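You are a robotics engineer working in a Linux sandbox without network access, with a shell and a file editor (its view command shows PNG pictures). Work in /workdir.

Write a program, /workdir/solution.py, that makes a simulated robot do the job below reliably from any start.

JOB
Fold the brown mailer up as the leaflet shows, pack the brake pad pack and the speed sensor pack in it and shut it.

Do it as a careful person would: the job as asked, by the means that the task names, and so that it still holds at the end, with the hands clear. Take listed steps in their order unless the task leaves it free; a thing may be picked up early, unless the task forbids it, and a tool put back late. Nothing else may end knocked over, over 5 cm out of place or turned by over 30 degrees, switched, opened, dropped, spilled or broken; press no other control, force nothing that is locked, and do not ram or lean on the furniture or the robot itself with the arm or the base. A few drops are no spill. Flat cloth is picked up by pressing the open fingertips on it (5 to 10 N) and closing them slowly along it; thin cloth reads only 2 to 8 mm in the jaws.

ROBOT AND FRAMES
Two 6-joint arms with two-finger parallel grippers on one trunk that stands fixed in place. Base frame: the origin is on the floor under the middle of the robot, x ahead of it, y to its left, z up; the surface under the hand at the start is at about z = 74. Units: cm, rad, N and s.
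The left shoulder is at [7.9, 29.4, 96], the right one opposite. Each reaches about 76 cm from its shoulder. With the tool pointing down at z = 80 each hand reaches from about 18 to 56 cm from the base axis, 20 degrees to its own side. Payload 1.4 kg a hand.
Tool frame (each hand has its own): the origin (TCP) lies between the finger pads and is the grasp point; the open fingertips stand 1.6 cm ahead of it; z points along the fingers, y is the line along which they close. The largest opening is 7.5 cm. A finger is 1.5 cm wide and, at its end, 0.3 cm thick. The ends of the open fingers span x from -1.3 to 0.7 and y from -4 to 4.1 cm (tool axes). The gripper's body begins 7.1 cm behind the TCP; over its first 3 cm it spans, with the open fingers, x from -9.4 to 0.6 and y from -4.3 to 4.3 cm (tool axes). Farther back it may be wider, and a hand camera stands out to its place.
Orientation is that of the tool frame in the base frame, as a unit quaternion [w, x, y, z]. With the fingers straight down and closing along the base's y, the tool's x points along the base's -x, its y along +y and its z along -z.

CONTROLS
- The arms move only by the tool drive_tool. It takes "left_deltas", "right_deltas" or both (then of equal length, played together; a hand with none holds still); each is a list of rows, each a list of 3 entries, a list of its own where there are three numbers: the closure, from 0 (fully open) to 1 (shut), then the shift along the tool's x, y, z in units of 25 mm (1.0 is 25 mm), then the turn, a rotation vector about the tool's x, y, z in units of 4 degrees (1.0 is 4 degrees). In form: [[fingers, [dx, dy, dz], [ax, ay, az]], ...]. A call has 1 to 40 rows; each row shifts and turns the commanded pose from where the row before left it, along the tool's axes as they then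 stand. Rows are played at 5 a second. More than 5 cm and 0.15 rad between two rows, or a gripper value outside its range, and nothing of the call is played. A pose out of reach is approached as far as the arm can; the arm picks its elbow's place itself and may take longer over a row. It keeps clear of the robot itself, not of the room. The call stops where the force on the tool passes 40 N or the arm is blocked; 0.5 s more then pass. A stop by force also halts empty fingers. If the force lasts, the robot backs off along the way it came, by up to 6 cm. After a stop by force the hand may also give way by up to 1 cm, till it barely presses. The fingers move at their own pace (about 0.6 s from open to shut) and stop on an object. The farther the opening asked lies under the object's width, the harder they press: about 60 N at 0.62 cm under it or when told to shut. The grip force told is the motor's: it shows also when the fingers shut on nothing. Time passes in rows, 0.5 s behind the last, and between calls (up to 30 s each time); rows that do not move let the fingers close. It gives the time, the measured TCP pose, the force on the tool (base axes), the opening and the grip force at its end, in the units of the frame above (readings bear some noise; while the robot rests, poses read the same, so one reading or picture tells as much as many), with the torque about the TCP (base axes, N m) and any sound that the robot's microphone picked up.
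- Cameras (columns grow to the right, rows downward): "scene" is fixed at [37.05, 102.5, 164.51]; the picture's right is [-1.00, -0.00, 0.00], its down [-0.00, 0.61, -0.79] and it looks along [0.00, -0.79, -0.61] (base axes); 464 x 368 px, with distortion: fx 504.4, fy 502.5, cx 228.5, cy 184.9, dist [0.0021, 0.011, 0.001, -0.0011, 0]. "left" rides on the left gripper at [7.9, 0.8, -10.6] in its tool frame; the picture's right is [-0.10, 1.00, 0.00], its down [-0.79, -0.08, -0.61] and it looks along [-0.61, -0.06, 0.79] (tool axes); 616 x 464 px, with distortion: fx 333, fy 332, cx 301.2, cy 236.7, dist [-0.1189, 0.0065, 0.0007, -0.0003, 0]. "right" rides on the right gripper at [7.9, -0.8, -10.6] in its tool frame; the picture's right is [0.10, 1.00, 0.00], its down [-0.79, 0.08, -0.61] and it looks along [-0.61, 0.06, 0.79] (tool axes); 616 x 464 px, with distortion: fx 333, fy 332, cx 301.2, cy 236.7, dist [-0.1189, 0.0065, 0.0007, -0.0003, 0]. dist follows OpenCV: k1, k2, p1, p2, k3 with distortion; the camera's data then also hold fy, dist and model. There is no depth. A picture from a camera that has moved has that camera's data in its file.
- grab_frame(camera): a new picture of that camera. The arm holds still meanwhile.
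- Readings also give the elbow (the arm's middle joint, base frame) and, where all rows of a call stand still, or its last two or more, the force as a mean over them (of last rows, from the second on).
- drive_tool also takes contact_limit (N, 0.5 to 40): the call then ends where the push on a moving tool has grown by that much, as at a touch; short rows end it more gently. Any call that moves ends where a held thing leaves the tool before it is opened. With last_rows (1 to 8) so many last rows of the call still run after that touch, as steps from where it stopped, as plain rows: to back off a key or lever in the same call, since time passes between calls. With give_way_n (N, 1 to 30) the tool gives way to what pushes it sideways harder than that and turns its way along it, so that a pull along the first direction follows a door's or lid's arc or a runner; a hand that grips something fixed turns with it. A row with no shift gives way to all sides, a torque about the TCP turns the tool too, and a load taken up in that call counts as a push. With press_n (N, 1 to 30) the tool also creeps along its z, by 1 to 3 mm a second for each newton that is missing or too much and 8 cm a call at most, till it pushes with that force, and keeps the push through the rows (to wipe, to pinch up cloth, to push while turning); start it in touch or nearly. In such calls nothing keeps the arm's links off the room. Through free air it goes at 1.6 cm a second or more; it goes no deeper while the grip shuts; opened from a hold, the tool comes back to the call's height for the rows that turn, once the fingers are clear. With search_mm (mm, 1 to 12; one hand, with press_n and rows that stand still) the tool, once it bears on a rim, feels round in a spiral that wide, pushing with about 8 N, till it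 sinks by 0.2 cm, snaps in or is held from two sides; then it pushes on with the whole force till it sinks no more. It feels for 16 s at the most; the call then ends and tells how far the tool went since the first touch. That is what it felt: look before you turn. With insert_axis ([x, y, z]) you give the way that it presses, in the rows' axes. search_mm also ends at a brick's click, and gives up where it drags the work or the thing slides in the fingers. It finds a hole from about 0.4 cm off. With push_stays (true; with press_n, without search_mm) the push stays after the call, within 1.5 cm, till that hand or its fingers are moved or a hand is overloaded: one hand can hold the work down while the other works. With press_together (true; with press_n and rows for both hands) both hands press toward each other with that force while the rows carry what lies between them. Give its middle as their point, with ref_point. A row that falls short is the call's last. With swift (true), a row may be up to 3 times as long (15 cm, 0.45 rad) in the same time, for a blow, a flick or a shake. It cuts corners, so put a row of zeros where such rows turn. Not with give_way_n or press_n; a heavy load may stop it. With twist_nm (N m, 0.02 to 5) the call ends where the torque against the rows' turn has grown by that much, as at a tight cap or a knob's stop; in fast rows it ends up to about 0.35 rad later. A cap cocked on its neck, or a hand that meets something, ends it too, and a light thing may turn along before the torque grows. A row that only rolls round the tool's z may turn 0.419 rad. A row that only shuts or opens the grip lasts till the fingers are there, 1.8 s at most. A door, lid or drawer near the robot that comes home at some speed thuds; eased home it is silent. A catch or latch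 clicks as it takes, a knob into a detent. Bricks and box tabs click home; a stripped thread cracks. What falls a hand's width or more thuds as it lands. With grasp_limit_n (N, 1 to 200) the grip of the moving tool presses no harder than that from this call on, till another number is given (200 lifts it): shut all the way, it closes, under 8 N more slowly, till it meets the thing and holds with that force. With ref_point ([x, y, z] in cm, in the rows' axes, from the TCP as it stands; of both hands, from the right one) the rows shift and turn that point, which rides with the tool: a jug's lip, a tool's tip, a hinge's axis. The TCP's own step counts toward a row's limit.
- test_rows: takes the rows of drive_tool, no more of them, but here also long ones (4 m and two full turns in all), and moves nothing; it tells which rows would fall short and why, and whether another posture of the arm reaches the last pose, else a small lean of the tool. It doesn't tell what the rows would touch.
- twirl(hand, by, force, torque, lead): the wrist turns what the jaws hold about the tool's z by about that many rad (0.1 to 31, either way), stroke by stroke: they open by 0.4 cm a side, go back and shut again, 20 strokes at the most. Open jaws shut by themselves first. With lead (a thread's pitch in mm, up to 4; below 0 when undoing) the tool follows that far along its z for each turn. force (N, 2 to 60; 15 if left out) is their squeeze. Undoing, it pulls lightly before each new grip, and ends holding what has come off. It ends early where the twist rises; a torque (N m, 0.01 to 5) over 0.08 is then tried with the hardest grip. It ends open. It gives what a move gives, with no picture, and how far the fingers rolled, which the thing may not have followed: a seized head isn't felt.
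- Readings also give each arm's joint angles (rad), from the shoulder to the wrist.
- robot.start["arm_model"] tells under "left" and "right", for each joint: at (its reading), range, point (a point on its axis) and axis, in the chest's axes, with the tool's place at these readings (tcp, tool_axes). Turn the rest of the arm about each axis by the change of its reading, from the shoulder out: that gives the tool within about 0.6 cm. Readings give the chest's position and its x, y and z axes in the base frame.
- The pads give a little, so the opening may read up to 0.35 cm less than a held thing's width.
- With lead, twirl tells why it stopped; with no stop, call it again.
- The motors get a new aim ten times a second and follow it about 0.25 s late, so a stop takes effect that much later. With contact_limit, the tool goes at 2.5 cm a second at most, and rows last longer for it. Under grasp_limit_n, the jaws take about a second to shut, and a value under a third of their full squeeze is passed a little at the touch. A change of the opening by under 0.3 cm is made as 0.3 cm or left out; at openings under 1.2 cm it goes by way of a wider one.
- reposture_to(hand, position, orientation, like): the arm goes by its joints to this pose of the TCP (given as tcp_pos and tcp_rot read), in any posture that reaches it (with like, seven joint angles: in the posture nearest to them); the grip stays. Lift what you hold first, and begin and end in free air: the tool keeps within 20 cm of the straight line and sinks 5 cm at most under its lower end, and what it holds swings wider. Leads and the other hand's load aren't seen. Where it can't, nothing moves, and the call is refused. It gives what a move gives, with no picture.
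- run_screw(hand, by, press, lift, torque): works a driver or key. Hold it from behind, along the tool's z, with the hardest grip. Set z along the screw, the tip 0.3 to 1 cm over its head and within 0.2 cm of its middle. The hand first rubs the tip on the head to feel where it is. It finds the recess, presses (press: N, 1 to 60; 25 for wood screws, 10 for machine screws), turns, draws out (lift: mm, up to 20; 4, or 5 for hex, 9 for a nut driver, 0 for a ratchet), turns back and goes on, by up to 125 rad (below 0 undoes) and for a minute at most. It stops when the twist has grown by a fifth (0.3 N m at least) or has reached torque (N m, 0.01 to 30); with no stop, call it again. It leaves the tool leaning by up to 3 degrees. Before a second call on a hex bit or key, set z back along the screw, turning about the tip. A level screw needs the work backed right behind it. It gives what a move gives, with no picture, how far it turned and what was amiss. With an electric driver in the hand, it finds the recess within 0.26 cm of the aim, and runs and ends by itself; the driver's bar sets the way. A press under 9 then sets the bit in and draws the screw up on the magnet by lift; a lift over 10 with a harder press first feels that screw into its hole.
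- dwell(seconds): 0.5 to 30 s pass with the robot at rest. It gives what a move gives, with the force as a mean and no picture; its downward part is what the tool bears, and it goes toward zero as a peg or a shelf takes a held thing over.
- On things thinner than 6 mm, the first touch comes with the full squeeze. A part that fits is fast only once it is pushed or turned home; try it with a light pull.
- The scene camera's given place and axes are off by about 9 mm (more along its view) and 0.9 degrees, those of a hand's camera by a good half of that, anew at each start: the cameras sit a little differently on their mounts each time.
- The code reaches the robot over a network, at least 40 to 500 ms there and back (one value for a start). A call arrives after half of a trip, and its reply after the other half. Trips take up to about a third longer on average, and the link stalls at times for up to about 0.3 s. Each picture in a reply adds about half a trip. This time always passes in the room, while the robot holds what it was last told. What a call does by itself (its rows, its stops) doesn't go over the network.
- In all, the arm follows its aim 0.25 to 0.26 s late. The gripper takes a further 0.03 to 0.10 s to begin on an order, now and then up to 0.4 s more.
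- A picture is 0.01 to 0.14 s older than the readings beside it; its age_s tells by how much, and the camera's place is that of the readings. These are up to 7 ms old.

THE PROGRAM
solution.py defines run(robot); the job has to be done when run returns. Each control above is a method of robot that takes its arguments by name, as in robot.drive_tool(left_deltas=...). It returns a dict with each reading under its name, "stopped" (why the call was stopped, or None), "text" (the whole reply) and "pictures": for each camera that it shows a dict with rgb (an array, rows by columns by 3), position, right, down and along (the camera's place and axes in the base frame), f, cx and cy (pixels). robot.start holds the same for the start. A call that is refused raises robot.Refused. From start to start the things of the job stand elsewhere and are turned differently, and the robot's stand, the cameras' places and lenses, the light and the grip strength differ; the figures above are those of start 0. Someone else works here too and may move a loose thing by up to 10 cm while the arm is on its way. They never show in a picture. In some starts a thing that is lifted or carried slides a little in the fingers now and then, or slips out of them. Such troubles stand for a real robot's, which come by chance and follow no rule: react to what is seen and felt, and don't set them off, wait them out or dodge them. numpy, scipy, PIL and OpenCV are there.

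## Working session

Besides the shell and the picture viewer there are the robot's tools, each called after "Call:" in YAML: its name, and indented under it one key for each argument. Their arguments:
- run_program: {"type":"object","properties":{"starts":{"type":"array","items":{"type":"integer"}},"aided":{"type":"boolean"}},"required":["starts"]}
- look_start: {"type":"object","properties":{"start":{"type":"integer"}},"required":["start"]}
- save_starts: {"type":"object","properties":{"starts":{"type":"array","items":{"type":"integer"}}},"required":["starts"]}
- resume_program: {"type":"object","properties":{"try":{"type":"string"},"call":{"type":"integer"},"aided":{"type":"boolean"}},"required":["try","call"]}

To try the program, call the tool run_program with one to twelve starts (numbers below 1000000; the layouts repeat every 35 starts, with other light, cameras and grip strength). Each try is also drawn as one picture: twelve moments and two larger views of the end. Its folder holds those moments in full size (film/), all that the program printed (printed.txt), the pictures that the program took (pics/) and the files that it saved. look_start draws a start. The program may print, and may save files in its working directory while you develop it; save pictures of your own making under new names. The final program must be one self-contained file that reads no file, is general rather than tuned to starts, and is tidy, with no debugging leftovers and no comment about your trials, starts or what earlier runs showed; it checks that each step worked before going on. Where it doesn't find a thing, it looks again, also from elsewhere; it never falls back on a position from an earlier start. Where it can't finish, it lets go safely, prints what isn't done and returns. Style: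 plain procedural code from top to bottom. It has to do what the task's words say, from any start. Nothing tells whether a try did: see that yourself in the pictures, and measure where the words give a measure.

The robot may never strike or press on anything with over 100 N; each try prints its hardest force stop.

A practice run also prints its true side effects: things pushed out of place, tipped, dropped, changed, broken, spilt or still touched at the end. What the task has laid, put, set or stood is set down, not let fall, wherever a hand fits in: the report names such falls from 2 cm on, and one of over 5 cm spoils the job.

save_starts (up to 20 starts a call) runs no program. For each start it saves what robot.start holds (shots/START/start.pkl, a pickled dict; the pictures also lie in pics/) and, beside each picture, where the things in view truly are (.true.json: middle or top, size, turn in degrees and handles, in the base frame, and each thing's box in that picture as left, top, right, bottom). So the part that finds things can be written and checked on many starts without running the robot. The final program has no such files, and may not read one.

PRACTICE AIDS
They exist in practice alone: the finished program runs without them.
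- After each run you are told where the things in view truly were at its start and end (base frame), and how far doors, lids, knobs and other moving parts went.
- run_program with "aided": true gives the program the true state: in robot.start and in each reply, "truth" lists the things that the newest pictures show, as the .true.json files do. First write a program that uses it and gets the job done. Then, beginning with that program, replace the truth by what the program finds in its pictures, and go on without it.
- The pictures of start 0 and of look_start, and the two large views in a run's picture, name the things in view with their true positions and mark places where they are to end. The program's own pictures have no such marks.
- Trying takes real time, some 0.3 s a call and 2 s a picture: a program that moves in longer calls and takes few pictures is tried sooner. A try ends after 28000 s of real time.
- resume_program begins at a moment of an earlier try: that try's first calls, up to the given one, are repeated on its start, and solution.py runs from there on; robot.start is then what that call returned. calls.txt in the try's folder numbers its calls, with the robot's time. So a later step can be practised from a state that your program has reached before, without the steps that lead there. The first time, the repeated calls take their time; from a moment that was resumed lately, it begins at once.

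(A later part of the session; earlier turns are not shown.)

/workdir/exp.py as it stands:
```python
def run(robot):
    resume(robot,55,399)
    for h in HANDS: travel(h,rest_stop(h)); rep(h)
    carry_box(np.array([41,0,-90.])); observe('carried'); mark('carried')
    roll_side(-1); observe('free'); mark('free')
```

```bash
cd /workdir; ls; wc -l src/*.py off.py exp.py mk.sh; cat mk.sh; cat src/a_arm.py
```

```text
cal0.pkl
cal10.pkl
cal_off.py
err0.pkl
err0.py
err1.py
exp.py
exp_a.py
exp_lift.py
fit0.py
kin.py
kp.py
last.sh
lib0.py
mk.sh
mos.py
off.py
ov.py
pics
runs
shots
solution.py
src
start0
t.py
tips0.py
tips1.py
top.py
tr.py
v
  278 src/a_arm.py
   46 src/b_cam.py
  124 src/c_calib.py
   91 src/d_model.py
  179 src/e_plan.py
  133 src/g_steps.py
  206 src/h_more.py
   43 src/i_lid.py
   81 src/x_dev.py
   84 off.py
    5 exp.py
    1 mk.sh
 1271 total
cd /workdir; cat src/[a-w]_*.py src/x_dev.py ${1:-exp.py} > solution.py
import cv2
import numpy as np
from scipy.optimize import least_squares
from scipy.spatial.transform import Rotation

TABLE = 74.0
HANDS = ("left", "right")
SIDE = {"left": 1, "right": -1}
OTHER = {"left": "right", "right": "left"}
DOWN = np.diag([-1.0, 1.0, -1.0])
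TIP = 1.6
JAW = 7.5
BACKLASH = np.array([3.2, 1.5, 0.5, 3.3, 3.3, 4.5]) * 1e-3
DRAG_UP = np.array([6.0, 23.0, 13.0, 22.0, 19.0, 19.0]) * 1e-3
DRAG_DOWN = np.array([6.0, 29.0, 20.0, 24.0, 20.0, 19.0]) * 1e-3
STIFFNESS = np.array([80.0, 80.0, 80.0, 10.0, 10.0, 10.0])
# An arm's errors: joint offsets, camera shift and turn, sag of four joints, shoulder shift and turn.
ERROR_MEAN = np.r_[np.zeros(12), 0.008, 0.009, 0.011, -0.005, np.zeros(6)]
ERROR_SPREAD = np.r_[0.012, 0.02, 0.02, 0.035, 0.035, 0.04, [0.5] * 3, [0.008] * 3, [0.006] * 4, [0.25] * 3, [0.006] * 3]

S = {}


class Hitch(Exception):
    """A step could not be done this time."""


# ---------------------------------------------------------------- geometry

def turn(axis, degrees):
    return Rotation.from_euler(axis, degrees, degrees=True).as_matrix()


def spin(vector):
    return cv2.Rodrigues(np.asarray(vector, float))[0]


def unspin(R):
    return Rotation.from_matrix(R).as_rotvec()


def unit(v):
    v = np.asarray(v, float)
    return v / np.linalg.norm(v)


def frame(z, x):
    z = unit(z)
    x = unit(np.asarray(x, float) - z * np.dot(x, z))
    return np.c_[x, np.cross(z, x), z]


def wrap(degrees):
    return (degrees + 180.0) % 360.0 - 180.0


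# ---------------------------------------------------------------- the arms

def about(axis, angle):
    """The turn about one of the three axes, for any number of angles."""
    R = np.zeros(np.shape(angle) + (3, 3))
    a, b = (axis + 1) % 3, (axis + 2) % 3
    R[..., axis, axis] = 1
    R[..., a, a] = R[..., b, b] = np.cos(angle)
    R[..., b, a] = np.sin(angle)
    R[..., a, b] = -R[..., b, a]
    return R


def links(hand, q):
    """The shoulder, the elbow, the forearm's end and the wrist, for any number of postures."""
    slopes = np.stack([0 * q[..., 0] + np.pi / 2, q[..., 1], q[..., 1] + q[..., 2] - 0.2402, q[..., 1:4].sum(-1)])
    lengths = np.array([2, 26.4, 25.22, 7.4]).reshape((4,) + (1,) * (q.ndim - 1))
    out, up = np.cumsum(lengths * np.sin(slopes), 0), np.cumsum(lengths * np.cos(slopes), 0)
    return np.stack([6 + out * np.cos(q[..., 0]), 30 * SIDE[hand] + out * np.sin(q[..., 0]), 96 + up], -1)


def forward(hand, q):
    """The TCP's pose at the given joint angles, as the robot reckons it."""
    R = about(2, q[..., 0]) @ about(1, q[..., 1:4].sum(-1) - np.pi) @ about(0, q[..., 4]) @ about(2, q[..., 5]) @ DOWN
    return links(hand, q)[3] + 16.63 * R[..., 2] + 4.4 * R[..., 0], R


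def inverse(hand, p, R):
    """The joint angles for poses, and the room that is left to the nearest limit (below 0: out of reach)."""
    w = p - 16.63 * R[..., 2] - 4.4 * R[..., 0] - [6, 30 * SIDE[hand], 96]
    yaw = np.arctan2(w[..., 1], w[..., 0])
    M = about(2, -yaw) @ R @ DOWN
    pitch, roll = np.arctan2(M[..., 0, 2], M[..., 2, 2]), np.arctan2(M[..., 1, 0], M[..., 1, 1])
    lean = -np.arcsin(np.clip(M[..., 1, 2], -1, 1))
    out, up = np.hypot(w[..., 0], w[..., 1]) - 2 + 7.4 * np.sin(pitch), w[..., 2] + 7.4 * np.cos(pitch)
    span = np.hypot(out, up)
    bend = np.arccos(np.clip((span ** 2 - 26.4 ** 2 - 25.22 ** 2) / (2 * 26.4 * 25.22), -1, 1))
    shoulder = np.arctan2(out, up) - np.arctan2(25.22 * np.sin(bend), 26.4 + 25.22 * np.cos(bend))
    elbow = bend + 0.2402
    q = np.stack([yaw, shoulder, elbow, pitch - shoulder - elbow + np.pi, lean, roll], -1)
    return q, np.min([(51.62 - span) / 10, 1.536 - abs(q[..., 3]), 1.536 - abs(lean), 2.06 - abs(roll), 3.05 - elbow], 0)


def deflection(q, errors):
    """How far the links stand from what the motors read: offsets, and sag under their own weight."""
    pitch = q[1] + q[2] + q[3] - np.pi
    wrist = -np.sin(pitch) * (7.4 + 5.6 * np.cos(q[4]))
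    elbow = wrist + 50.4 * np.sin(q[1] + q[2] - 0.2402)
    shoulder = elbow + 92.4 * np.sin(q[1])
    load = np.array([shoulder / 100, elbow / 50, wrist / 10, np.sin(q[4]) * np.cos(pitch)])
    return errors[:6] + np.r_[0, errors[12:16] * load, 0]


def true_pose(hand, q, lag=0.0, errors=None):
    errors = S[hand]["errors"] if errors is None else errors
    p, R = forward(hand, q + deflection(q, errors) - BACKLASH * lag)
    foot, lean = np.array([6, 30 * SIDE[hand], 92.0]), spin(errors[19:22])
    return foot + lean @ (p - foot) + errors[16:19], lean @ R


def joints_for(hand, p, R):
    """The motor angles that truly bring the TCP to a pose, and the room left to the limits."""
    errors = S[hand]["errors"]
    foot, lean = np.array([6, 30 * SIDE[hand], 92.0]), spin(errors[19:22])
    q, room = inverse(hand, foot + lean.T @ (p - errors[16:19] - foot), lean.T @ R)
    q = q - deflection(q - deflection(q, errors), errors)
    return q, min(room, 1.536 - abs(q[3]), 1.536 - abs(q[4]), 2.06 - abs(q[5]))


def jacobian(hand, q):
    p, R = forward(hand, q)
    moved = [forward(hand, q + 1e-5 * e) for e in np.eye(6)]
    return np.array([np.r_[a - p, unspin(B @ R.T)] for a, B in moved]).T / 1e-5


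def effort(hand, q, force):
    """How far the motors have to aim beyond q for the fingertips to push with a force."""
    if not np.any(force):
        return np.zeros(6)
    moment = np.cross(TIP * forward(hand, q)[1][:, 2], force[:3]) + 100 * force[3:]
    return jacobian(hand, q).T @ np.r_[force[:3], moment] / 100 / STIFFNESS


def take_readings(reply):
    S["reply"] = reply
    S["clicks"] = S.get("clicks", 0) + str(reply.get("heard")).count("click")
    for hand in HANDS:
        arm, j, side = S[hand], reply[hand + "_joint angles"], SIDE[hand]
        arm["q"] = np.array([-side * j[0], j[1], j[3], j[4], side * (j[5] - np.pi / 2), side * j[6]])
        arm["opening"] = reply[hand + "_opening"]
        arm.setdefault("aim", arm["q"].copy())
        arm.setdefault("asked", arm["opening"])
        pull = arm["aim"] - arm["q"] - effort(hand, arm["q"], arm["force"])
        arm["lag"] = np.clip(pull / np.where(pull > 0, DRAG_UP, DRAG_DOWN), -1, 1)


def set_up(robot):
    S.clear()
    S.update(robot=robot, folds=dict(FLAT), packs={}, sounds=[])
    for hand in HANDS:
        S[hand] = {"errors": ERROR_MEAN.copy(), "force": np.zeros(6)}
    take_readings(robot.start)


def pose_of(hand):
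    """Where the fingertips truly are, and the tool's axes."""
    p, R = true_pose(hand, S[hand]["q"], S[hand]["lag"])
    return p + TIP * R[:, 2], R


def play(aims, **options):
    """Plays, for each hand named, a list of (motor aim, opening). Says whether all of it was played."""
    count = max(len(steps) for steps in aims.values())
    steps = {hand: [(S[hand]["aim"], None)] + list(s) + [s[-1]] * (count - len(s)) for hand, s in aims.items()}
    rows, ends = {hand: [] for hand in aims}, {hand: [] for hand in aims}
    for k in range(count):
        parts = 1
        for hand, s in steps.items():
            (p0, R0), (p1, R1) = forward(hand, s[k][0]), forward(hand, s[k + 1][0])
            parts = max(parts, int(max(np.linalg.norm(p1 - p0) / 4.6, np.linalg.norm(unspin(R0.T @ R1)) / 0.14)) + 1)
        for hand, s in steps.items():
            between, closure = np.linspace(s[k][0], s[k + 1][0], parts + 1), float(np.clip(1 - s[k + 1][1] / JAW, 0, 1))
            for q0, q1 in zip(between[:-1], between[1:]):
                (p0, R0), (p1, R1) = forward(hand, q0), forward(hand, q1)
                rows[hand].append([closure, (R0.T @ (p1 - p0) / 2.5).tolist(), (np.degrees(unspin(R0.T @ R1)) / 4).tolist()])
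                ends[hand].append((q1, s[k + 1][1]))
    total = len(next(iter(rows.values())))
    for first in range(0, total, 40):
        last = min(first + 40, total) - 1
        reply = S["robot"].drive_tool(**{hand + "_deltas": rows[hand][first:last + 1] for hand in rows}, **options)
        for hand in rows:
            S[hand]["aim"], S[hand]["asked"] = ends[hand][last]
        take_readings(reply)
        dev_reply(reply)
        if reply["stopped"] or "out of reach" in reply["text"]:
            idle = {hand: [(S[hand]["aim"], S[hand]["asked"])] for hand in HANDS if hand not in rows and S[hand]["force"].any()}
            S["slipped"] = "left the tool" in (reply["stopped"] or "")
            for hand in HANDS if reply["stopped"] else rows:
                S[hand].update(aim=S[hand]["q"].copy(), force=S[hand]["force"] * (S["slipped"] and hand in idle))
            if S["slipped"] and idle:
                play(idle)
            return False
    return True


def within_limits(q):
    return np.clip(q, [-2.5, -1.5, 0.27, -1.53, -1.53, -2.05], [2.5, 2.05, 3.04, 1.53, 1.53, 2.05])


def against_friction(hand, route):
    """For a route of (posture, opening, force), motor aims that lead each joint by its friction and its load."""
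    arm = S[hand]
    lag, before, aims = arm["lag"], arm["q"], []
    for q, opening, force in route:
        lag = np.clip(lag + (q - before) / 0.003, -1, 1)
        before, arm["force"] = q, force
        lead = lag * (np.where(lag > 0, DRAG_UP, DRAG_DOWN) + BACKLASH) + effort(hand, q, force)
        aims.append((within_limits(q + lead), opening))
    return aims


def stop(tip, R=np.eye(3), opening=0.0, force=(0, 0, 0), step=1.5, exact=0.0, **more):
    """A point on a hand's way: step is its pace there in cm a row, exact how near it has to come."""
    return dict(tip=np.asarray(tip, float), R=R, opening=opening, force=np.r_[force, 0, 0, 0.0][:6], step=step, exact=exact, **more)


def route_through(hand, way):
    route, last = [], stop(*pose_of(hand), opening=S[hand]["asked"], force=S[hand]["force"])
    for goal in way:
        swing = unspin(last["R"].T @ goal["R"])
        rows = max(np.linalg.norm(goal["tip"] - last["tip"]) / goal["step"], np.linalg.norm(swing) / min(0.13, 0.1 * goal["step"]),
                   np.linalg.norm(goal["force"] - last["force"]) / 3, abs(goal["opening"] - last["opening"]) / goal["step"] / 1.5)
        rows = goal.get("rows", int(rows) + 1)
        for t in np.arange(1, rows + 1) / rows:
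            tip, opening, force = [last[key] + (goal[key] - last[key]) * t for key in ("tip", "opening", "force")]
            R = last["R"] @ spin(swing * t)
            q, room = joints_for(hand, tip - TIP * R[:, 2], R)
            if room < -0.1:
                raise Hitch("a pose is out of the %s arm's reach" % hand)
            route.append((q, opening, force))
        last = goal
    return route


def move(hand, way, **options):
    """Takes the fingertips along a way of stops. Says whether nothing stopped them."""
    first = 0
    for k, goal in enumerate(way):
        if goal["exact"] or goal.get("pause") or S.get('verbose',0)>1 or k == len(way) - 1:
            for _ in range(3):
                aims = against_friction(hand, route_through(hand, way[first:k + 1]))
                if play({hand: aims + aims[-1:] * int(goal.get("pause", 0) / 0.2)}, **options):
                    break
                if not S["slipped"] or first < k:
                    return False
            if goal["exact"]:
                settle(hand, goal)
            dev_stop(hand, goal)
            if np.linalg.norm(pose_of(hand)[0] - goal["tip"]) > goal.get("near", 99):
                return False
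            first = k + 1
    return True


def settle(hand, goal, tries=4):
    """Corrects each joint by what it still misses."""
    arm = S[hand]
    wanted = joints_for(hand, goal["tip"] - TIP * goal["R"][:, 2], goal["R"])[0]
    for _ in range(tries):
        if not goal["exact"] < np.linalg.norm(pose_of(hand)[0] - goal["tip"]) < goal.get("mend", 1.2):
            break
        miss = wanted - (arm["q"] - BACKLASH * arm["lag"])
        drag = np.where(miss > 0, DRAG_UP, -DRAG_DOWN)
        rest = arm["q"] + effort(hand, arm["q"], arm["force"])
        aim = np.where((arm["aim"] - rest) / drag > 0.4, arm["aim"] + miss, rest + miss + 0.8 * drag)
        aim = np.where(np.abs(miss) > [0.0012, 0.0015, 0.0015, 0.003, 0.004, 0.01], aim, arm["aim"])
        if not play({hand: [(within_limits(aim), arm["asked"])]}):
            break


def jaws(hand, opening, rows=2, **options):
    play({hand: [(S[hand]["aim"], opening)] * rows}, **options)
```

```bash
cd /workdir; cat src/b_cam.py src/c_calib.py src/d_model.py
```

```text
# ---------------------------------------------------------------- cameras

def project(view, points):
    d = (np.asarray(points, float) - view["p"]) @ view["R"]
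    depth = np.maximum(d[..., 2], 1e-3)
    x, y = d[..., 0] / depth, d[..., 1] / depth
    k1, k2, p1, p2 = view["dist"][:4]
    r2 = np.minimum(x * x + y * y, 2.6)
    k = 1 + k1 * r2 + k2 * r2 * r2
    u = view["f"] * (x * k + 2 * p1 * x * y + p2 * (r2 + 2 * x * x)) + view["cx"]
    v = view["fy"] * (y * k + p1 * (r2 + 2 * y * y) + 2 * p2 * x * y) + view["cy"]
    return np.clip(np.stack([u, v], -1), -1e4, 1e4)


def sample(image, uv, outside=np.nan):
    uv = np.asarray(uv, np.float32)
    return cv2.remap(image, uv[..., 0], uv[..., 1], cv2.INTER_LINEAR, borderValue=(outside,) * 4)


def mount(hand, errors):
    """The hand camera's place and axes in the tool frame."""
    along = unit([-0.609, -0.059 * SIDE[hand], 0.791])
    R = frame(along, [-0.097 * SIDE[hand], 0.995, 0.0])
    return np.array([7.9, 0.8 * SIDE[hand], -10.6]) + errors[6:9], spin(errors[9:12]) @ R


def camera_pose(view, errors=None):
    hand = view["camera"]
    errors = S[hand]["errors"] if errors is None else errors
    p, R = true_pose(hand, view["q"], view["lag"], errors)
    at, axes = mount(hand, errors)
    return p + R @ at, R @ axes


def look(camera):
    picture = S["robot"].grab_frame(camera=camera)["pictures"][camera]
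    view = {"camera": camera, "rgb": np.asarray(picture["rgb"]), "f": picture["f"], "fy": picture.get("fy", picture["f"]),
            "cx": picture["cx"], "cy": picture["cy"], "dist": picture.get("dist", [0.0] * 5)}
    if camera in HANDS:
        view.update(q=S[camera]["q"].copy(), lag=S[camera]["lag"].copy(), opening=S[camera]["opening"])
        view["p"], view["R"] = camera_pose(view)
    else:
        view["p"], view["R"] = np.array(picture["position"], float), frame(picture["along"], picture["right"])
    return view


# ---------------------------------------------------------------- the flat blank as a gauge for the arms

# Half of the blank's outline, in the mailer's frame: x along the front wall, y toward the lid.
OUTLINE = [(1.0, -11.37), (9, -11.37), (9, -11.2), (11.6, -11.05), (14.1, -9.65), (14.1, -6.1), (15.1, -5.8), (15.12, -5.42),
           (21.3, -5.1), (21.3, -4), (21.3, -3), (21.3, -2), (21.3, 2), (21.3, 3), (21.3, 4), (21.3, 5.1), (15.12, 5.42),
           (15.1, 5.8), (14.1, 6.1), (14.1, 9.65), (11.6, 11.05), (9, 11.2), (9.2, 11.9), (10.2, 12.55), (11.3, 13.7),
           (12.3, 15.05), (13, 16.3), (13, 20.05), (8.2, 21.7), (7.75, 22.43), (7.75, 25.2), (7.4, 26.4), (6.6, 27.25),
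           (5.6, 27.5), (0, 27.5)]


def outline_points():
    points, normals = [], []
    for side in (1, -1):
        corners = np.array(OUTLINE) * [side, 1]
        for a, b in zip(corners[:-1], corners[1:]):
            length, along = np.linalg.norm(b - a), unit(b - a)
            if length > 1.4:
                for t in np.linspace(0.4, length - 0.4, int(length / 0.5)):
                    points.append(np.r_[a + along * t, 0.3])
                    normals.append(side * np.array([along[1], -along[0], 0]))
    return np.array(points), np.array(normals)


def box_frame(box):
    """The mailer's origin and axes from its x, y, heading and, where it is lifted, its height."""
    return np.array([box[0], box[1], TABLE + sum(box[3:])]), turn("z", box[2])


def camera_over_blank(view, box, reach):
    """The camera's pose in the flat blank's frame, from the outline in its picture, with its weight; or None."""
    origin, B = box_frame(box)
    p0, R0 = B.T @ (view["p"] - origin), B.T @ view["R"]
    image = np.log(cv2.GaussianBlur(view["rgb"].astype(np.float32), (0, 0), 0.7) + 8)
    light, warmth = image.mean(2), image[..., 0] - image[..., 2]
    dark = np.percentile(light, 80) - 0.9
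    points, normals = outline_points()
    x, prior = np.zeros(6), np.diag(np.r_[[1 / 2.0 ** 2] * 3, [1 / 0.07 ** 2] * 3])

    def seen(x, where):
        return project(dict(view, p=p0 + x[:3], R=spin(x[3:]) @ R0), where)

    for span in [s for s in (40, 25, 14, 8, 5, 4, 4) if s <= reach]:
        uv = seen(x, points)
        along = seen(x, points + 0.05 * np.cross([0, 0, 1], normals)) - uv
        across = np.c_[along[:, 1], -along[:, 0]] / (np.linalg.norm(along, axis=1)[:, None] + 1e-9)
        across *= np.sign(((seen(x, points + 0.05 * normals) - uv) * across).sum(1))[:, None]
        steps = np.arange(-span - 1.5, span + 1.6, 0.5)
        grid = uv[:, None] + steps[None, :, None] * across[:, None]
        warm, bright = sample(warmth, grid), sample(light, grid)
        drop = np.nan_to_num(warm[:, :-6] - warm[:, 6:]) * (bright[:, 6:] > dark)
        good = drop.max(1) > 0.18
        if good.sum() < 25:
            return None
        weight = np.maximum(drop - 0.6 * drop.max(1)[:, None], 0)
        weight *= np.abs(np.arange(drop.shape[1]) - drop.argmax(1)[:, None]) < 6
        found = (uv + ((weight * steps[3:-3]).sum(1) / (weight.sum(1) + 1e-9))[:, None] * across)[good]
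        edge = points.copy()
        edge[((p0 + x[:3] - points) * normals).sum(1) > 0, 2] = 0.1

        def misses(x):
            return ((seen(x, edge[good]) - found) * across[good]).sum(1)

        for _ in range(3):
            miss, scale = misses(x), max(span / 6, 0.6)
            J = np.stack([(misses(x + 1e-4 * e) - miss) / 1e-4 for e in np.eye(6)], 1)
            w = 1 / (scale ** 2 + miss ** 2) / 4
            information = J.T @ (J * w[:, None]) + prior
            x = x - np.linalg.solve(information, J.T @ (w * miss) + prior @ x)
    fitting = (np.abs(misses(x)) < 1.2).sum()
    if fitting < max(45, 0.6 * good.sum()):
        return None
    return {"p": p0 + x[:3], "R": spin(x[3:]) @ R0, "spread": np.linalg.inv(information), "count": fitting}


FINGER_ENDS = np.array([[0.45, -3.9, TIP], [0.45, 3.9, TIP]])


def finger_ends(hand, views):
    """Where the open fingers end in the hand's pictures, in which only they stay dark throughout."""
    gray = np.percentile([v["rgb"].mean(2) for v in views], 70, axis=0).astype(np.float32)
    at, axes = mount(hand, ERROR_MEAN)
    ends = []
    for u, v in project(dict(views[0], p=at, R=axes), FINGER_ENDS).astype(int):
        patch = cv2.resize(gray[v - 55:v + 75, u - 55:u + 55], None, fx=4, fy=4)
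        ground, finger = np.percentile(patch, [70, 4])
        mask = cv2.morphologyEx((patch < finger + 0.45 * (ground - finger)).astype(np.uint8), cv2.MORPH_OPEN, np.ones((9, 9)))
        _, labels, stats, _ = cv2.connectedComponentsWithStats(mask)
        rows, columns = np.nonzero(labels == 1 + stats[1:, 4].argmax())
        ends.append([u - 55.5 + (columns[rows < rows.min() + 10].mean() + 0.5) / 4, v - 55.5 + rows.min() / 4])
    return np.array(ends)


def calibrate(sights, ends, box):
    """Fits both arms' errors and the blank's pose to the camera poses seen; gives the pose."""
    size = len(ERROR_MEAN)
    for view, seen in sights:
        hand = view["camera"]
        p, R = forward(hand, view["q"])
        J = jacobian(hand, view["q"])
        J[:3] += np.cross(J[3:].T, R @ mount(hand, ERROR_MEAN)[0]).T
        J = np.kron(np.eye(2), turn("z", -box[2])) @ J
        noise = J @ np.diag((0.0008 + 0.6 * BACKLASH) ** 2) @ J.T + np.diag([0.03 ** 2] * 3 + [0.001 ** 2] * 3)
        seen["weight"] = np.linalg.inv(np.linalg.cholesky(seen["spread"] + noise))

    def misses(x):
        origin, B = box_frame(x[:3])
        errors = dict(zip(HANDS, x[3:].reshape(2, size)))
        out = [(errors[hand] - ERROR_MEAN) / ERROR_SPREAD for hand in HANDS]
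        for view, seen in sights:
            p, R = camera_pose(view, errors[view["camera"]])
            out.append(seen["weight"] @ np.r_[B.T @ (p - origin) - seen["p"], cv2.Rodrigues(B.T @ R @ seen["R"].T)[0].ravel()])
        for hand, (view, uv) in ends.items():
            at, axes = mount(hand, errors[hand])
            out.append((project(dict(view, p=at, R=axes), FINGER_ENDS) - uv).ravel() / 0.5)
        return np.concatenate(out)

    start = np.r_[box, S["left"]["errors"], S["right"]["errors"]]
    fit = least_squares(misses, start, x_scale=np.r_[1, 1, 1, ERROR_SPREAD, ERROR_SPREAD], loss="soft_l1", f_scale=2.5, max_nfev=12)
    for hand, errors in zip(HANDS, fit.x[3:].reshape(2, size)):
        S[hand]["errors"] = errors
    S["fit"] = fit
    return fit.x[:3]


# ---------------------------------------------------------------- the mailer

def panel_table():
    """Each panel's parent, a point on its crease, the way it points from there, and its corners, all lying flat."""
    def both(half):
        return half + [(-x, y) for x, y in half[::-1]]

    table = {"base": (None, (0, 5.65), (0, -1), both([(9.32, -5.65), (9.32, 5.65)])),
             "front": ("base", (0, -5.65), (0, -1), both([(9, -11.37), (9, -5.65)])),
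             "back": ("base", (0, 5.65), (0, 1), both([(9, 5.65), (9, 11.45)])),
             "lid": ("back", (0, 11.45), (0, 1), both([(8.2, 11.45), (8.2, 22.43)])),
             "tuck": ("lid", (0, 22.43), (0, 1), both([(7.75, 22.43), (7.75, 25.2), (7.4, 26.4), (6.6, 27.25), (5.6, 27.5)]))}
    ear = [(9, 5.98), (14.1, 5.98), (14.1, 9.65), (11.6, 11.05), (9, 11.2)]
    for side, mark in ((1, "+"), (-1, "-")):
        for name, parent, corners in (
                ("front ear", "front", [(x, -y) for x, y in ear]),
                ("back ear", "back", ear),
                ("wing", "lid", [(8.2, 11.7), (9.2, 11.9), (10.2, 12.55), (11.3, 13.7), (13, 16.2), (13, 20.05), (8.2, 21.7)]),
                ("outer", "base", [(9.32, -5.8), (15.12, -5.8), (15.12, 5.8), (9.32, 5.8)]),
                ("top", "outer" + mark, [(15.12, -5.42), (15.8, -5.42), (15.8, 5.42), (15.12, 5.42)]),
                ("inner", "top" + mark, [(15.8, -5.42), (21.3, -5.1), (21.3, 5.1), (15.8, 5.42)])):
            table[name + mark] = (parent, (side * corners[0][0], 0), (side, 0), [(side * x, y) for x, y in corners])
    panels = {}
    for name, (parent, crease, outward, corners) in table.items():
        corners = np.array(corners, float)
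        sides = np.roll(corners, -1, 0) - corners
        normals = sides[:, ::-1] * [1, -1] / np.linalg.norm(sides, axis=1)[:, None]
        normals *= np.sign(((corners - corners.mean(0)) * normals).sum(1))[:, None]
        panels[name] = {"parent": parent, "crease": np.r_[crease, MID], "axis": np.cross(np.r_[outward, 0.0], [0, 0, 1.0]),
                        "corners": corners, "normals": normals, "limits": (corners * normals).sum(1)}
    return panels


MID = 0.15
PANELS = panel_table()
FLAT = {name: 0.0 for name in PANELS}


def folded(folds):
    """For each panel, the turn and shift that take it from lying flat to where it is, in the mailer's frame."""
    places = {None: (np.eye(3), np.zeros(3))}
    for name, panel in PANELS.items():
        R, t = places[panel["parent"]]
        own = spin(panel["axis"] * np.radians(folds[name]))
        places[name] = (R @ own, t + R @ (panel["crease"] - own @ panel["crease"]))
    return places


def on_panel(name, point, folds):
    R, t = folded(folds)[name]
    return R @ np.asarray(point, float) + t


def gaps_to_card(points, folds):
    """For each panel, its name and how far points, in the mailer's frame, are from it."""
    for name, (R, t) in list(folded(folds).items())[1:]:
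        local = (points - t) @ R
        beside = np.maximum((local[..., :2] @ PANELS[name]["normals"].T - PANELS[name]["limits"]).max(-1), 0)
        yield name, np.hypot(beside, local[..., 2] - MID) - MID


# ---------------------------------------------------------------- the arms' bulk, as balls (x, y, z, radius)

def finger_balls():
    balls = []
    for depth, thick, back in ((0.2, 0.35, 0.7), (0.9, 0.5, 1.4), (1.7, 0.65, 2.2), (2.6, 0.9, 3.0), (3.6, 1.25, 4.0),
                               (4.8, 1.7, 5.2), (6.0, 2.3, 7.2), (7.2, 2.9, 9.4)):
        for x in np.linspace(0.65 - thick / 2, thick / 2 - back, min(int((back + 0.65) / 0.9) + 1, 4)):
            balls.append([x, thick / 2, TIP - depth, thick / 2])
    return np.array(balls)


FINGER = finger_balls()
BODY = np.array([[x, y, -8.1, 1.7] for x in (-8, -5.6, -3.2, -0.8) for y in (-3.2, 0, 3.2)]
                + [[-4.4, 0, -11, 3.1], [-4.4, 0, -14, 3.1], [8.8, 0, -11.8, 2.3], [5.5, 0, -13, 1.2], [2, 0, -13, 1.2]])


def arm_balls(hand, q, opening):
    """The balls of an arm, in the base frame, for any number of postures; the fingers' come first."""
    p, R = forward(hand, q)
    fingers = FINGER + [0, opening / 2, 0, 0]
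    own = np.r_[fingers, fingers * [1, -1, 1, 1], BODY]
    centres = p[..., None, :] + own[:, :3] @ np.swapaxes(R, -1, -2)
    shoulder, elbow, knuckle, wrist = links(hand, q)
    hinge = about(2, q[..., 0])[..., 1]
    crook = elbow + 0.24 * np.cross(knuckle - elbow, hinge)
    chain = [wrist, wrist + 0.7 * np.cross(wrist - knuckle, hinge), elbow, (elbow + shoulder) / 2, 0.75 * elbow + 0.25 * shoulder]
    chain += [knuckle + (crook - knuckle) * t for t in (0, 0.2, 0.4, 0.6, 0.8, 1)]
    return np.concatenate([centres, np.stack(chain, -2)], -2), np.r_[own[:, 3], [3.7] * len(chain)]
```

```bash
cd /workdir; cat src/e_plan.py src/g_steps.py
```

```text
# ---------------------------------------------------------------- choosing how the hands stand

UP = np.array([0.0, 0.0, 1.0])
FINGERS = 2 * len(FINGER)
TIPS = np.r_[np.tile(FINGER[:, 2] > -0.5, 2), np.zeros(len(BODY) + 11, bool)]
HULL = np.array([[0, 3.3, -0.4, 3.5], [0, -3.3, -0.4, 3.5], [-4.3, 0, -7.3, 8.5], [8.7, 0, -12.1, 3.5]])
SWAYING = ("lid", "tuck", "wing+", "wing-")
COARSE = np.r_[np.tile((FINGER[:, 2] > 1.2) | (FINGER[:, 2] < -2.5), 2), np.ones(len(BODY) + 11, bool)]


def to_room(point):
    origin, B = box_frame(S["box"])
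    return origin + B @ np.asarray(point, float)


def to_mailer(points, box=None):
    origin, B = box_frame(S["box"] if box is None else box)
    return (points - origin) @ B


def pokes(toward, spread, tilts, best):
    """Tool axes that point down and, tilted, toward a heading or beside it, at any roll; with what each costs."""
    options = []
    for tilt in tilts:
        for aside in spread if tilt else [0]:
            R = turn("z", np.degrees(np.arctan2(toward[1], toward[0])) + aside) @ turn("y", -tilt) @ DOWN
            options += [(R @ turn("z", roll), abs(tilt - best) / 150 + abs(aside) / 300) for roll in range(0, 360, 30)]
    return options


def straddles(across, pitches, best=0.0):
    """Tool axes whose fingers close along a line, pitched about it; with what each costs."""
    across = unit(across)
    z = unit(across * across[2] - UP)
    return [(spin(across * np.radians(pitch)) @ frame(z, flip * np.cross(across, z)), abs(pitch - best) / 150)
            for pitch in pitches for flip in (1, -1)]


def clearance(centres, radii, at):
    """How clear an arm's balls are, at a stop, of the card, the table and the packs: 1 is ample, 0 touches.

    The fingertips may touch the panels that the stop names under touch, the whole fingers those under grip.
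    """
    local, folds = to_mailer(centres, at.get("box")), dict(S["folds"], **at.get("folds", {}))
    finger = np.arange(len(radii)) < FINGERS
    ample, gap = np.where(finger, 0.5, 1.3), np.full(local.shape[:-1], 99.0)
    for name, near in gaps_to_card(local, folds):
        if name in at.get("grip", ()):
            near = near + 99 * finger
        elif name in at.get("touch", ()):
            near = near + 99 * TIPS + 0.4 * finger
        elif name in SWAYING:
            near = near - at.get("sway", 0.1) * np.maximum(local[..., 2] - 3, 0)
        gap = np.minimum(gap, near)
    gap = np.minimum(gap, np.where(TIPS, 99, centres[..., 2] - TABLE))
    for pack in S["packs"].values():
        if "pack" not in at.get("grip", ()):
            near = (centres - [pack["x"], pack["y"], TABLE + 0.85]) @ turn("z", pack["yaw"])
            gap = np.minimum(gap, np.linalg.norm(np.maximum(np.abs(near) - np.array(pack["size"]) / 2, 0), axis=-1) - 0.5)
    return ((gap - radii) / ample).min(-1)


def gap_to_body(hand, q):
    """How far the hull that the robot keeps round a hand is from its chest and shoulders."""
    p, R = forward(hand, q)
    centres = np.abs(p[..., None, :] + HULL[:, :3] @ np.swapaxes(R, -1, -2))
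    chest = np.linalg.norm(np.maximum(centres - [14.6, 40, 85.3], 0), axis=-1)
    shoulder = np.linalg.norm(np.maximum(np.abs(centres - [6.8, 30, 92]) - [0, 0, 5], 0), axis=-1) - 3.7
    return (np.minimum(chest, shoulder) - HULL[:, 3]).min(-1)


def gap_between(a, a_radii, b, b_radii):
    a, b = a[..., COARSE, :], b[..., COARSE, :]
    squares = (a ** 2).sum(-1)[..., :, None] + (b ** 2).sum(-1)[..., None, :] - 2 * a @ np.swapaxes(b, -1, -2)
    return (np.sqrt(np.maximum(squares, 0)) - a_radii[COARSE, None] - b_radii[COARSE]).min((-1, -2))


def rate(hand, way, options, keep):
    """The best of the options (axes, cost, shift) for a hand to go a way: (score, axes, shift, balls at each stop)."""
    axes, costs = np.array([o[0] for o in options]), np.array([o[1] for o in options])
    shifts = np.array([o[2] if len(o) > 2 else np.zeros(3) for o in options])
    postures, score = [], np.ones(len(options))
    for s in way:
        origin, B = box_frame(s.get("box", S["box"]))
        R = B @ s["R"] @ axes
        q, room = inverse(hand, origin + (s["tip"] + shifts @ s["R"].T) @ B.T - TIP * R[..., 2], R)
        postures.append(q)
        score = np.min([score, (room - 0.03) / 0.15, (gap_to_body(hand, q) - 0.8 - np.linalg.norm(s["force"]) / 8) / 2.5], 0)
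    alive, balls = np.nonzero(score > 0)[0], []
    if not len(alive):
        return []
    for s, q in zip(way, postures):
        balls.append(arm_balls(hand, q[alive], s["opening"]))
        score[alive] = np.minimum(score[alive], clearance(*balls[-1], s))
    centres = np.stack([b[0] for b in balls], 1).astype(np.float32)
    order = [k for k in np.argsort(costs[alive] - score[alive])[:keep] if score[alive[k]] > 0]
    return [dict(score=score[alive[k]], cost=costs[alive[k]], axes=axes[alive[k]], shift=shifts[alive[k]], balls=centres[k],
                 radii=balls[0][1]) for k in order]


def holding_way(way):
    return [stop([0, 0, 0.3], force=-20 * UP, folds=s.get("folds", {}), touch=s.get("under", ("base", "outer+", "outer-"))) for s in way]


def holds(spots):
    """Ways to press a closed hand on any of some spots (x, y, z, cost)."""
    return shifted([(R, np.arccos(-R[2, 2]) / 4) for R, _ in pokes([1, 0], range(0, 360, 30), (0, 15, 28, 40), 0)[::2]], spots)


def choose(way, options, other_way=None, other_options=None, hands=HANDS):
    """Which hand goes a way and how, and how the other goes its own, if it has one."""
    best, plan = -9.0, None
    for hand in hands:
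        firsts = rate(hand, way, options, 40)
        seconds = rate(OTHER[hand], other_way, other_options, 250) if firsts and other_way else []
        for first in firsts:
            if first["score"] - first["cost"] <= best:
                break
            if not other_way:
                best, plan = first["score"] - first["cost"], dict(first, hand=hand)
            elif seconds:
                apart = gap_between(first["balls"][:len(other_way)], first["radii"], np.array([s["balls"][:len(way)] for s in seconds]), seconds[0]["radii"]).min(1)
                score = np.minimum(np.minimum([s["score"] for s in seconds], (apart - 2.5) / 3.5), first["score"])
                total = np.where(score > 0, score - first["cost"] - [s["cost"] for s in seconds], -9)
                if total.max() > best:
                    k = total.argmax()
                    best, plan = total[k], dict(first, hand=hand, score=score[k], other=dict(seconds[k], hand=OTHER[hand]))
    if plan is None:
        raise Hitch("the hands find no room for this")
    dev_plan(plan)
    return plan


def in_room(plan, way):
    """A way in the mailer's frame, as the chosen hand goes it."""
    stops = []
    for s in way:
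        origin, B = box_frame(s.get("box", S["box"]))
        stops.append(dict(s, tip=origin + B @ (s["tip"] + s["R"] @ plan["shift"]), R=B @ s["R"] @ plan["axes"], force=(s["force"].reshape(2, 3) @ B.T).ravel()))
    return stops


def travel(hand, goal):
    """Goes to a stop through free air, by the joints, over or round whatever is in the way."""
    arm, other = S[hand], S[OTHER[hand]]
    if np.abs(arm["aim"] - arm["q"]).max() > 0.06 and not arm["force"].any():
        arm["aim"] = arm["q"] + np.clip(arm["aim"] - arm["q"], -0.5 * DRAG_DOWN, 0.5 * DRAG_UP)
    start, end = arm["q"], within_limits(joints_for(hand, goal["tip"] - TIP * goal["R"][:, 2], goal["R"])[0])
    obstacle = arm_balls(OTHER[hand], other["q"], other["opening"])
    opening = max(arm["asked"], goal["opening"])
    chance, best, t = np.random.default_rng(0), (-99.0, None), np.linspace(0, 1, 12)[:, None]
    for attempt in range(80):
        lift = np.array([0, -0.12 * min(attempt, 3 + attempt % 3), 0, 0, 0, 0])
        vias = [within_limits(q + lift + chance.normal(0, [0.3, 0.15, 0.15, 0.2, 0.2, 0.3]) * (attempt > 5)) for q in (start, end)]
        corners = [start] + vias + [end]
        path = np.concatenate([a + (b - a) * t for a, b in zip(corners[:-1], corners[1:])])
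        centres, radii = arm_balls(hand, path + deflection(start, arm["errors"]), opening)
        clear = np.min([clearance(centres, radii + arm.get("load", 0.0) * TIPS, {}) / 2.5,
                        gap_between(centres, radii, *obstacle) / 5, gap_to_body(hand, path) / 2.5], 0)
        tips = forward(hand, path)[0]
        needed = np.minimum(min(clear[0], 1) + np.linalg.norm(tips - tips[0], axis=1) / 8 - 0.15,
                            min(clear[-1], 1) + np.linalg.norm(tips - tips[-1], axis=1) / 8 - 0.15)
        margin = (clear - np.minimum(needed, 1)).min()
        if margin > best[0]:
            best = margin, corners
        if margin >= 0:
            break
    dev_travel(hand, attempt, best[0])
    route = []
    for a, b in zip(best[1][:-1], best[1][1:]):
        rows = int(np.ceil(max(np.linalg.norm(forward(hand, a)[0] - forward(hand, b)[0]) / 3.5, np.abs(a - b).max() / 0.125)))
        route += [(a + (b - a) * k / rows, arm["asked"], np.zeros(6)) for k in range(1, rows + 1)]
    route.append((end, goal["opening"], np.zeros(6)))
    if not play({hand: against_friction(hand, route)}):
        raise Hitch("the %s arm was stopped on its way" % hand)
    if goal["exact"]:
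        settle(hand, goal)


# ---------------------------------------------------------------- strokes

ALL = tuple(PANELS)
LIMIT = 118.0


def grips(inward, pitches, best=0.0):
    """Tool axes, in a flat panel's frame, that take it by its faces; with what each costs."""
    z = np.r_[inward, 0.0]
    return [(turn("z", p) @ frame(z, flip * np.cross(UP, z)), abs(p - best) / 150) for p in pitches for flip in (1, -1)]


def shifted(options, shifts):
    """Each of the options at each of some shifts (x, y, z, cost)."""
    return [(R, cost + shift[3], np.array(shift[:3], float)) for R, cost in options for shift in shifts]


def riding(name, point, folds, **more):
    """A stop that rides on a panel."""
    R, t = folded(dict(S["folds"], **folds))[name]
    return stop(R @ np.asarray(point, float) + t, R, folds=folds, **more)


def press(plan, force=15.0):
    """Sets a closed hand on its spot and keeps it pressing there."""
    way = in_room(plan, [stop([0, 0, 4]), stop([0, 0, 1.1], exact=0.25), stop([0, 0, 0.3], step=0.3),
                         stop([0, 0, 0.3], force=[0, 0, -force])])
    travel(plan["hand"], way[0])
    if not move(plan["hand"], way[1:]):
        raise Hitch("the hold on the mailer was stopped")


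def let_go(hand, back=5.0, opening=None):
    """Takes the load off a hand, opens it if asked, and draws it back along its fingers and upward."""
    tip, R = pose_of(hand)
    move(hand, [stop(tip, R, S[hand]["asked"])])
    if opening:
        jaws(hand, opening, 3)
    away = -R[:, 2] if opening else unit(UP - R[:, 2])
    move(hand, [stop(tip + back * away, R, S[hand]["asked"], step=2)])


def rest_stop(hand):
    R = turn("z", -15 * SIDE[hand]) @ DOWN
    return stop([27, 30 * SIDE[hand], 96], R, JAW)


def withdraw(hands=HANDS):
    for hand in hands:
        if np.linalg.norm(pose_of(hand)[0] - rest_stop(hand)["tip"]) > 3:
            travel(hand, rest_stop(hand))


def wait(seconds):
    take_readings(S["robot"].dwell(seconds=seconds))


def front_lift_way():
    """One pad presses against the front wall's edge and takes it up, about the back crease."""
    inward, gape = np.array([0, 1.0, 0]), 3.2
    edge, across = np.array([0, -11.37, 0]), inward * np.cos(0.2) + UP * np.sin(0.2)
    pad, more = edge + gape / 2 * across, dict(opening=gape, grip=ALL, under=("back", "base"))
    way = [stop(pad - 0.9 * inward + 3 * UP, **more), stop(pad - 0.6 * inward + 0.7 * UP, exact=0.12, **more),
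           stop(pad - 0.6 * inward, step=0.3, **more), stop(pad - 0.6 * inward, force=-6 * UP, pause=0.2, **more),
           stop(pad, force=6 * inward - 4 * UP, step=0.2, pause=0.5, **more), stop(pad, force=12 * inward - 3 * UP, pause=0.5, **more)]
    for angle, push, lift in ((4, 12, 0.5), (8, 12, 1), (13, 12, 1.6), (20, 12, 2), (30, 12, 2), (41, 12, 2), (52, 12, 2),
                              (40, 6, 1), (28, 0, 0)):
        folds = {"base": angle, "back": angle, "front": 4.3 * lift}
        force = turn("x", -angle) @ [0, push, lift]
        way.append(stop(on_panel("front", edge, dict(FLAT, **folds)) + pad - edge, force=force, step=0.4 + angle / 80, folds=folds, **more))
        if push == 12:
            way[-1].update(pause=0.2, near=2.0)
    way.append(stop(way[-1]["tip"] - 2 * inward + UP, folds=folds, **more))
    return way, straddles(across, range(-30, 31, 10))


FRONT_GRIP = [0, -7.8, MID]


def on_front(base, back, front, down=0.0, ahead=0.0, **more):
    """The stop of a hand that grips the front wall."""
    folds = {"base": base, "back": back, "front": front}
    more = dict(dict(grip=ALL, under=("back", "base"), step=1.2), **more)
    return riding("front", FRONT_GRIP, folds, force=turn("x", -base) @ [0, 0, ahead] - down * UP, **more)


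def walls_way(raised):
    """The raised front wall is gripped, swung over the back crease and back, and then folded over its own."""
    R, folds = turn("x", -35), {"base": raised, "back": raised}
    middle = on_panel("front", [0, -9.6, MID], dict(FLAT, **folds))
    more = dict(opening=5.0, under=("back", "base"), folds=folds)
    reach = [stop(middle - 4 * R[:, 1], R, **more), stop(middle + 1.8 * R[:, 1], R, exact=0.15, grip=ALL, **more)]
    held = [on_front(a, a, f, ahead=3) for a, f in ((20, 15), (40, 5), (60, 0))] + [on_front(78, 78, 0, down=10, ahead=3)]
    over = [on_front(a, a, 0, down=12, ahead=3) for a in (92, 106, LIMIT)]
    back = [on_front(100, 100, 0, 8), on_front(82, 82, 0, 4), on_front(66, 66, 0, 2), on_front(45, 66, 5), on_front(22, 66, 20),
            on_front(0, 66, 45, 4)] + [on_front(0, 66, a, 6) for a in (70, 95, LIMIT)]
    return reach, held, over, back


def raise_walls():
    lift, straddling = front_lift_way()
    reach, held, over, back = walls_way(18)
    spots = [(x, 8.2, 0, abs(abs(x) - 3) / 30) for x in (-5, -3, 3, 5)]
    plan = choose(reach + held + over + back, shifted(grips([0, 1], range(-40, 41, 10)), [(x, 0, 0, abs(x) / 30) for x in (-3, 0, 3)]),
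                  holding_way(reach + held), holds(spots))
    hand, holder = plan["hand"], plan["other"]
    first = choose(lift, shifted(straddling, [(holder["shift"][0], 0, 0, 0)]), holding_way(lift),
                   [(holder["axes"], 0, holder["shift"])], hands=[hand])
    press(holder, 20)
    lift = in_room(first, lift)
    travel(hand, lift[0])
    if not move(hand, lift[1:]):
        raise Hitch('the pad slipped')
    observe('lifted')
    reach = in_room(plan, walls_way(S["folds"]["back"])[0])
    travel(hand, reach[0])
    move(hand, reach[1:])
    jaws(hand, 0, 4)
    move(hand, in_room(plan, held))
    peek('held')
    S["folds"].update(held[-1]["folds"])
    let_go(OTHER[hand])
    withdraw([OTHER[hand]])
    move(hand, in_room(plan, over))
    peek('over')
    wait(15)
    move(hand, in_room(plan, back))
    peek('front')
    wait(15)
    move(hand, in_room(plan, [on_front(0, 66, 92, 4), on_front(0, 66, 68)]))
    return plan
```

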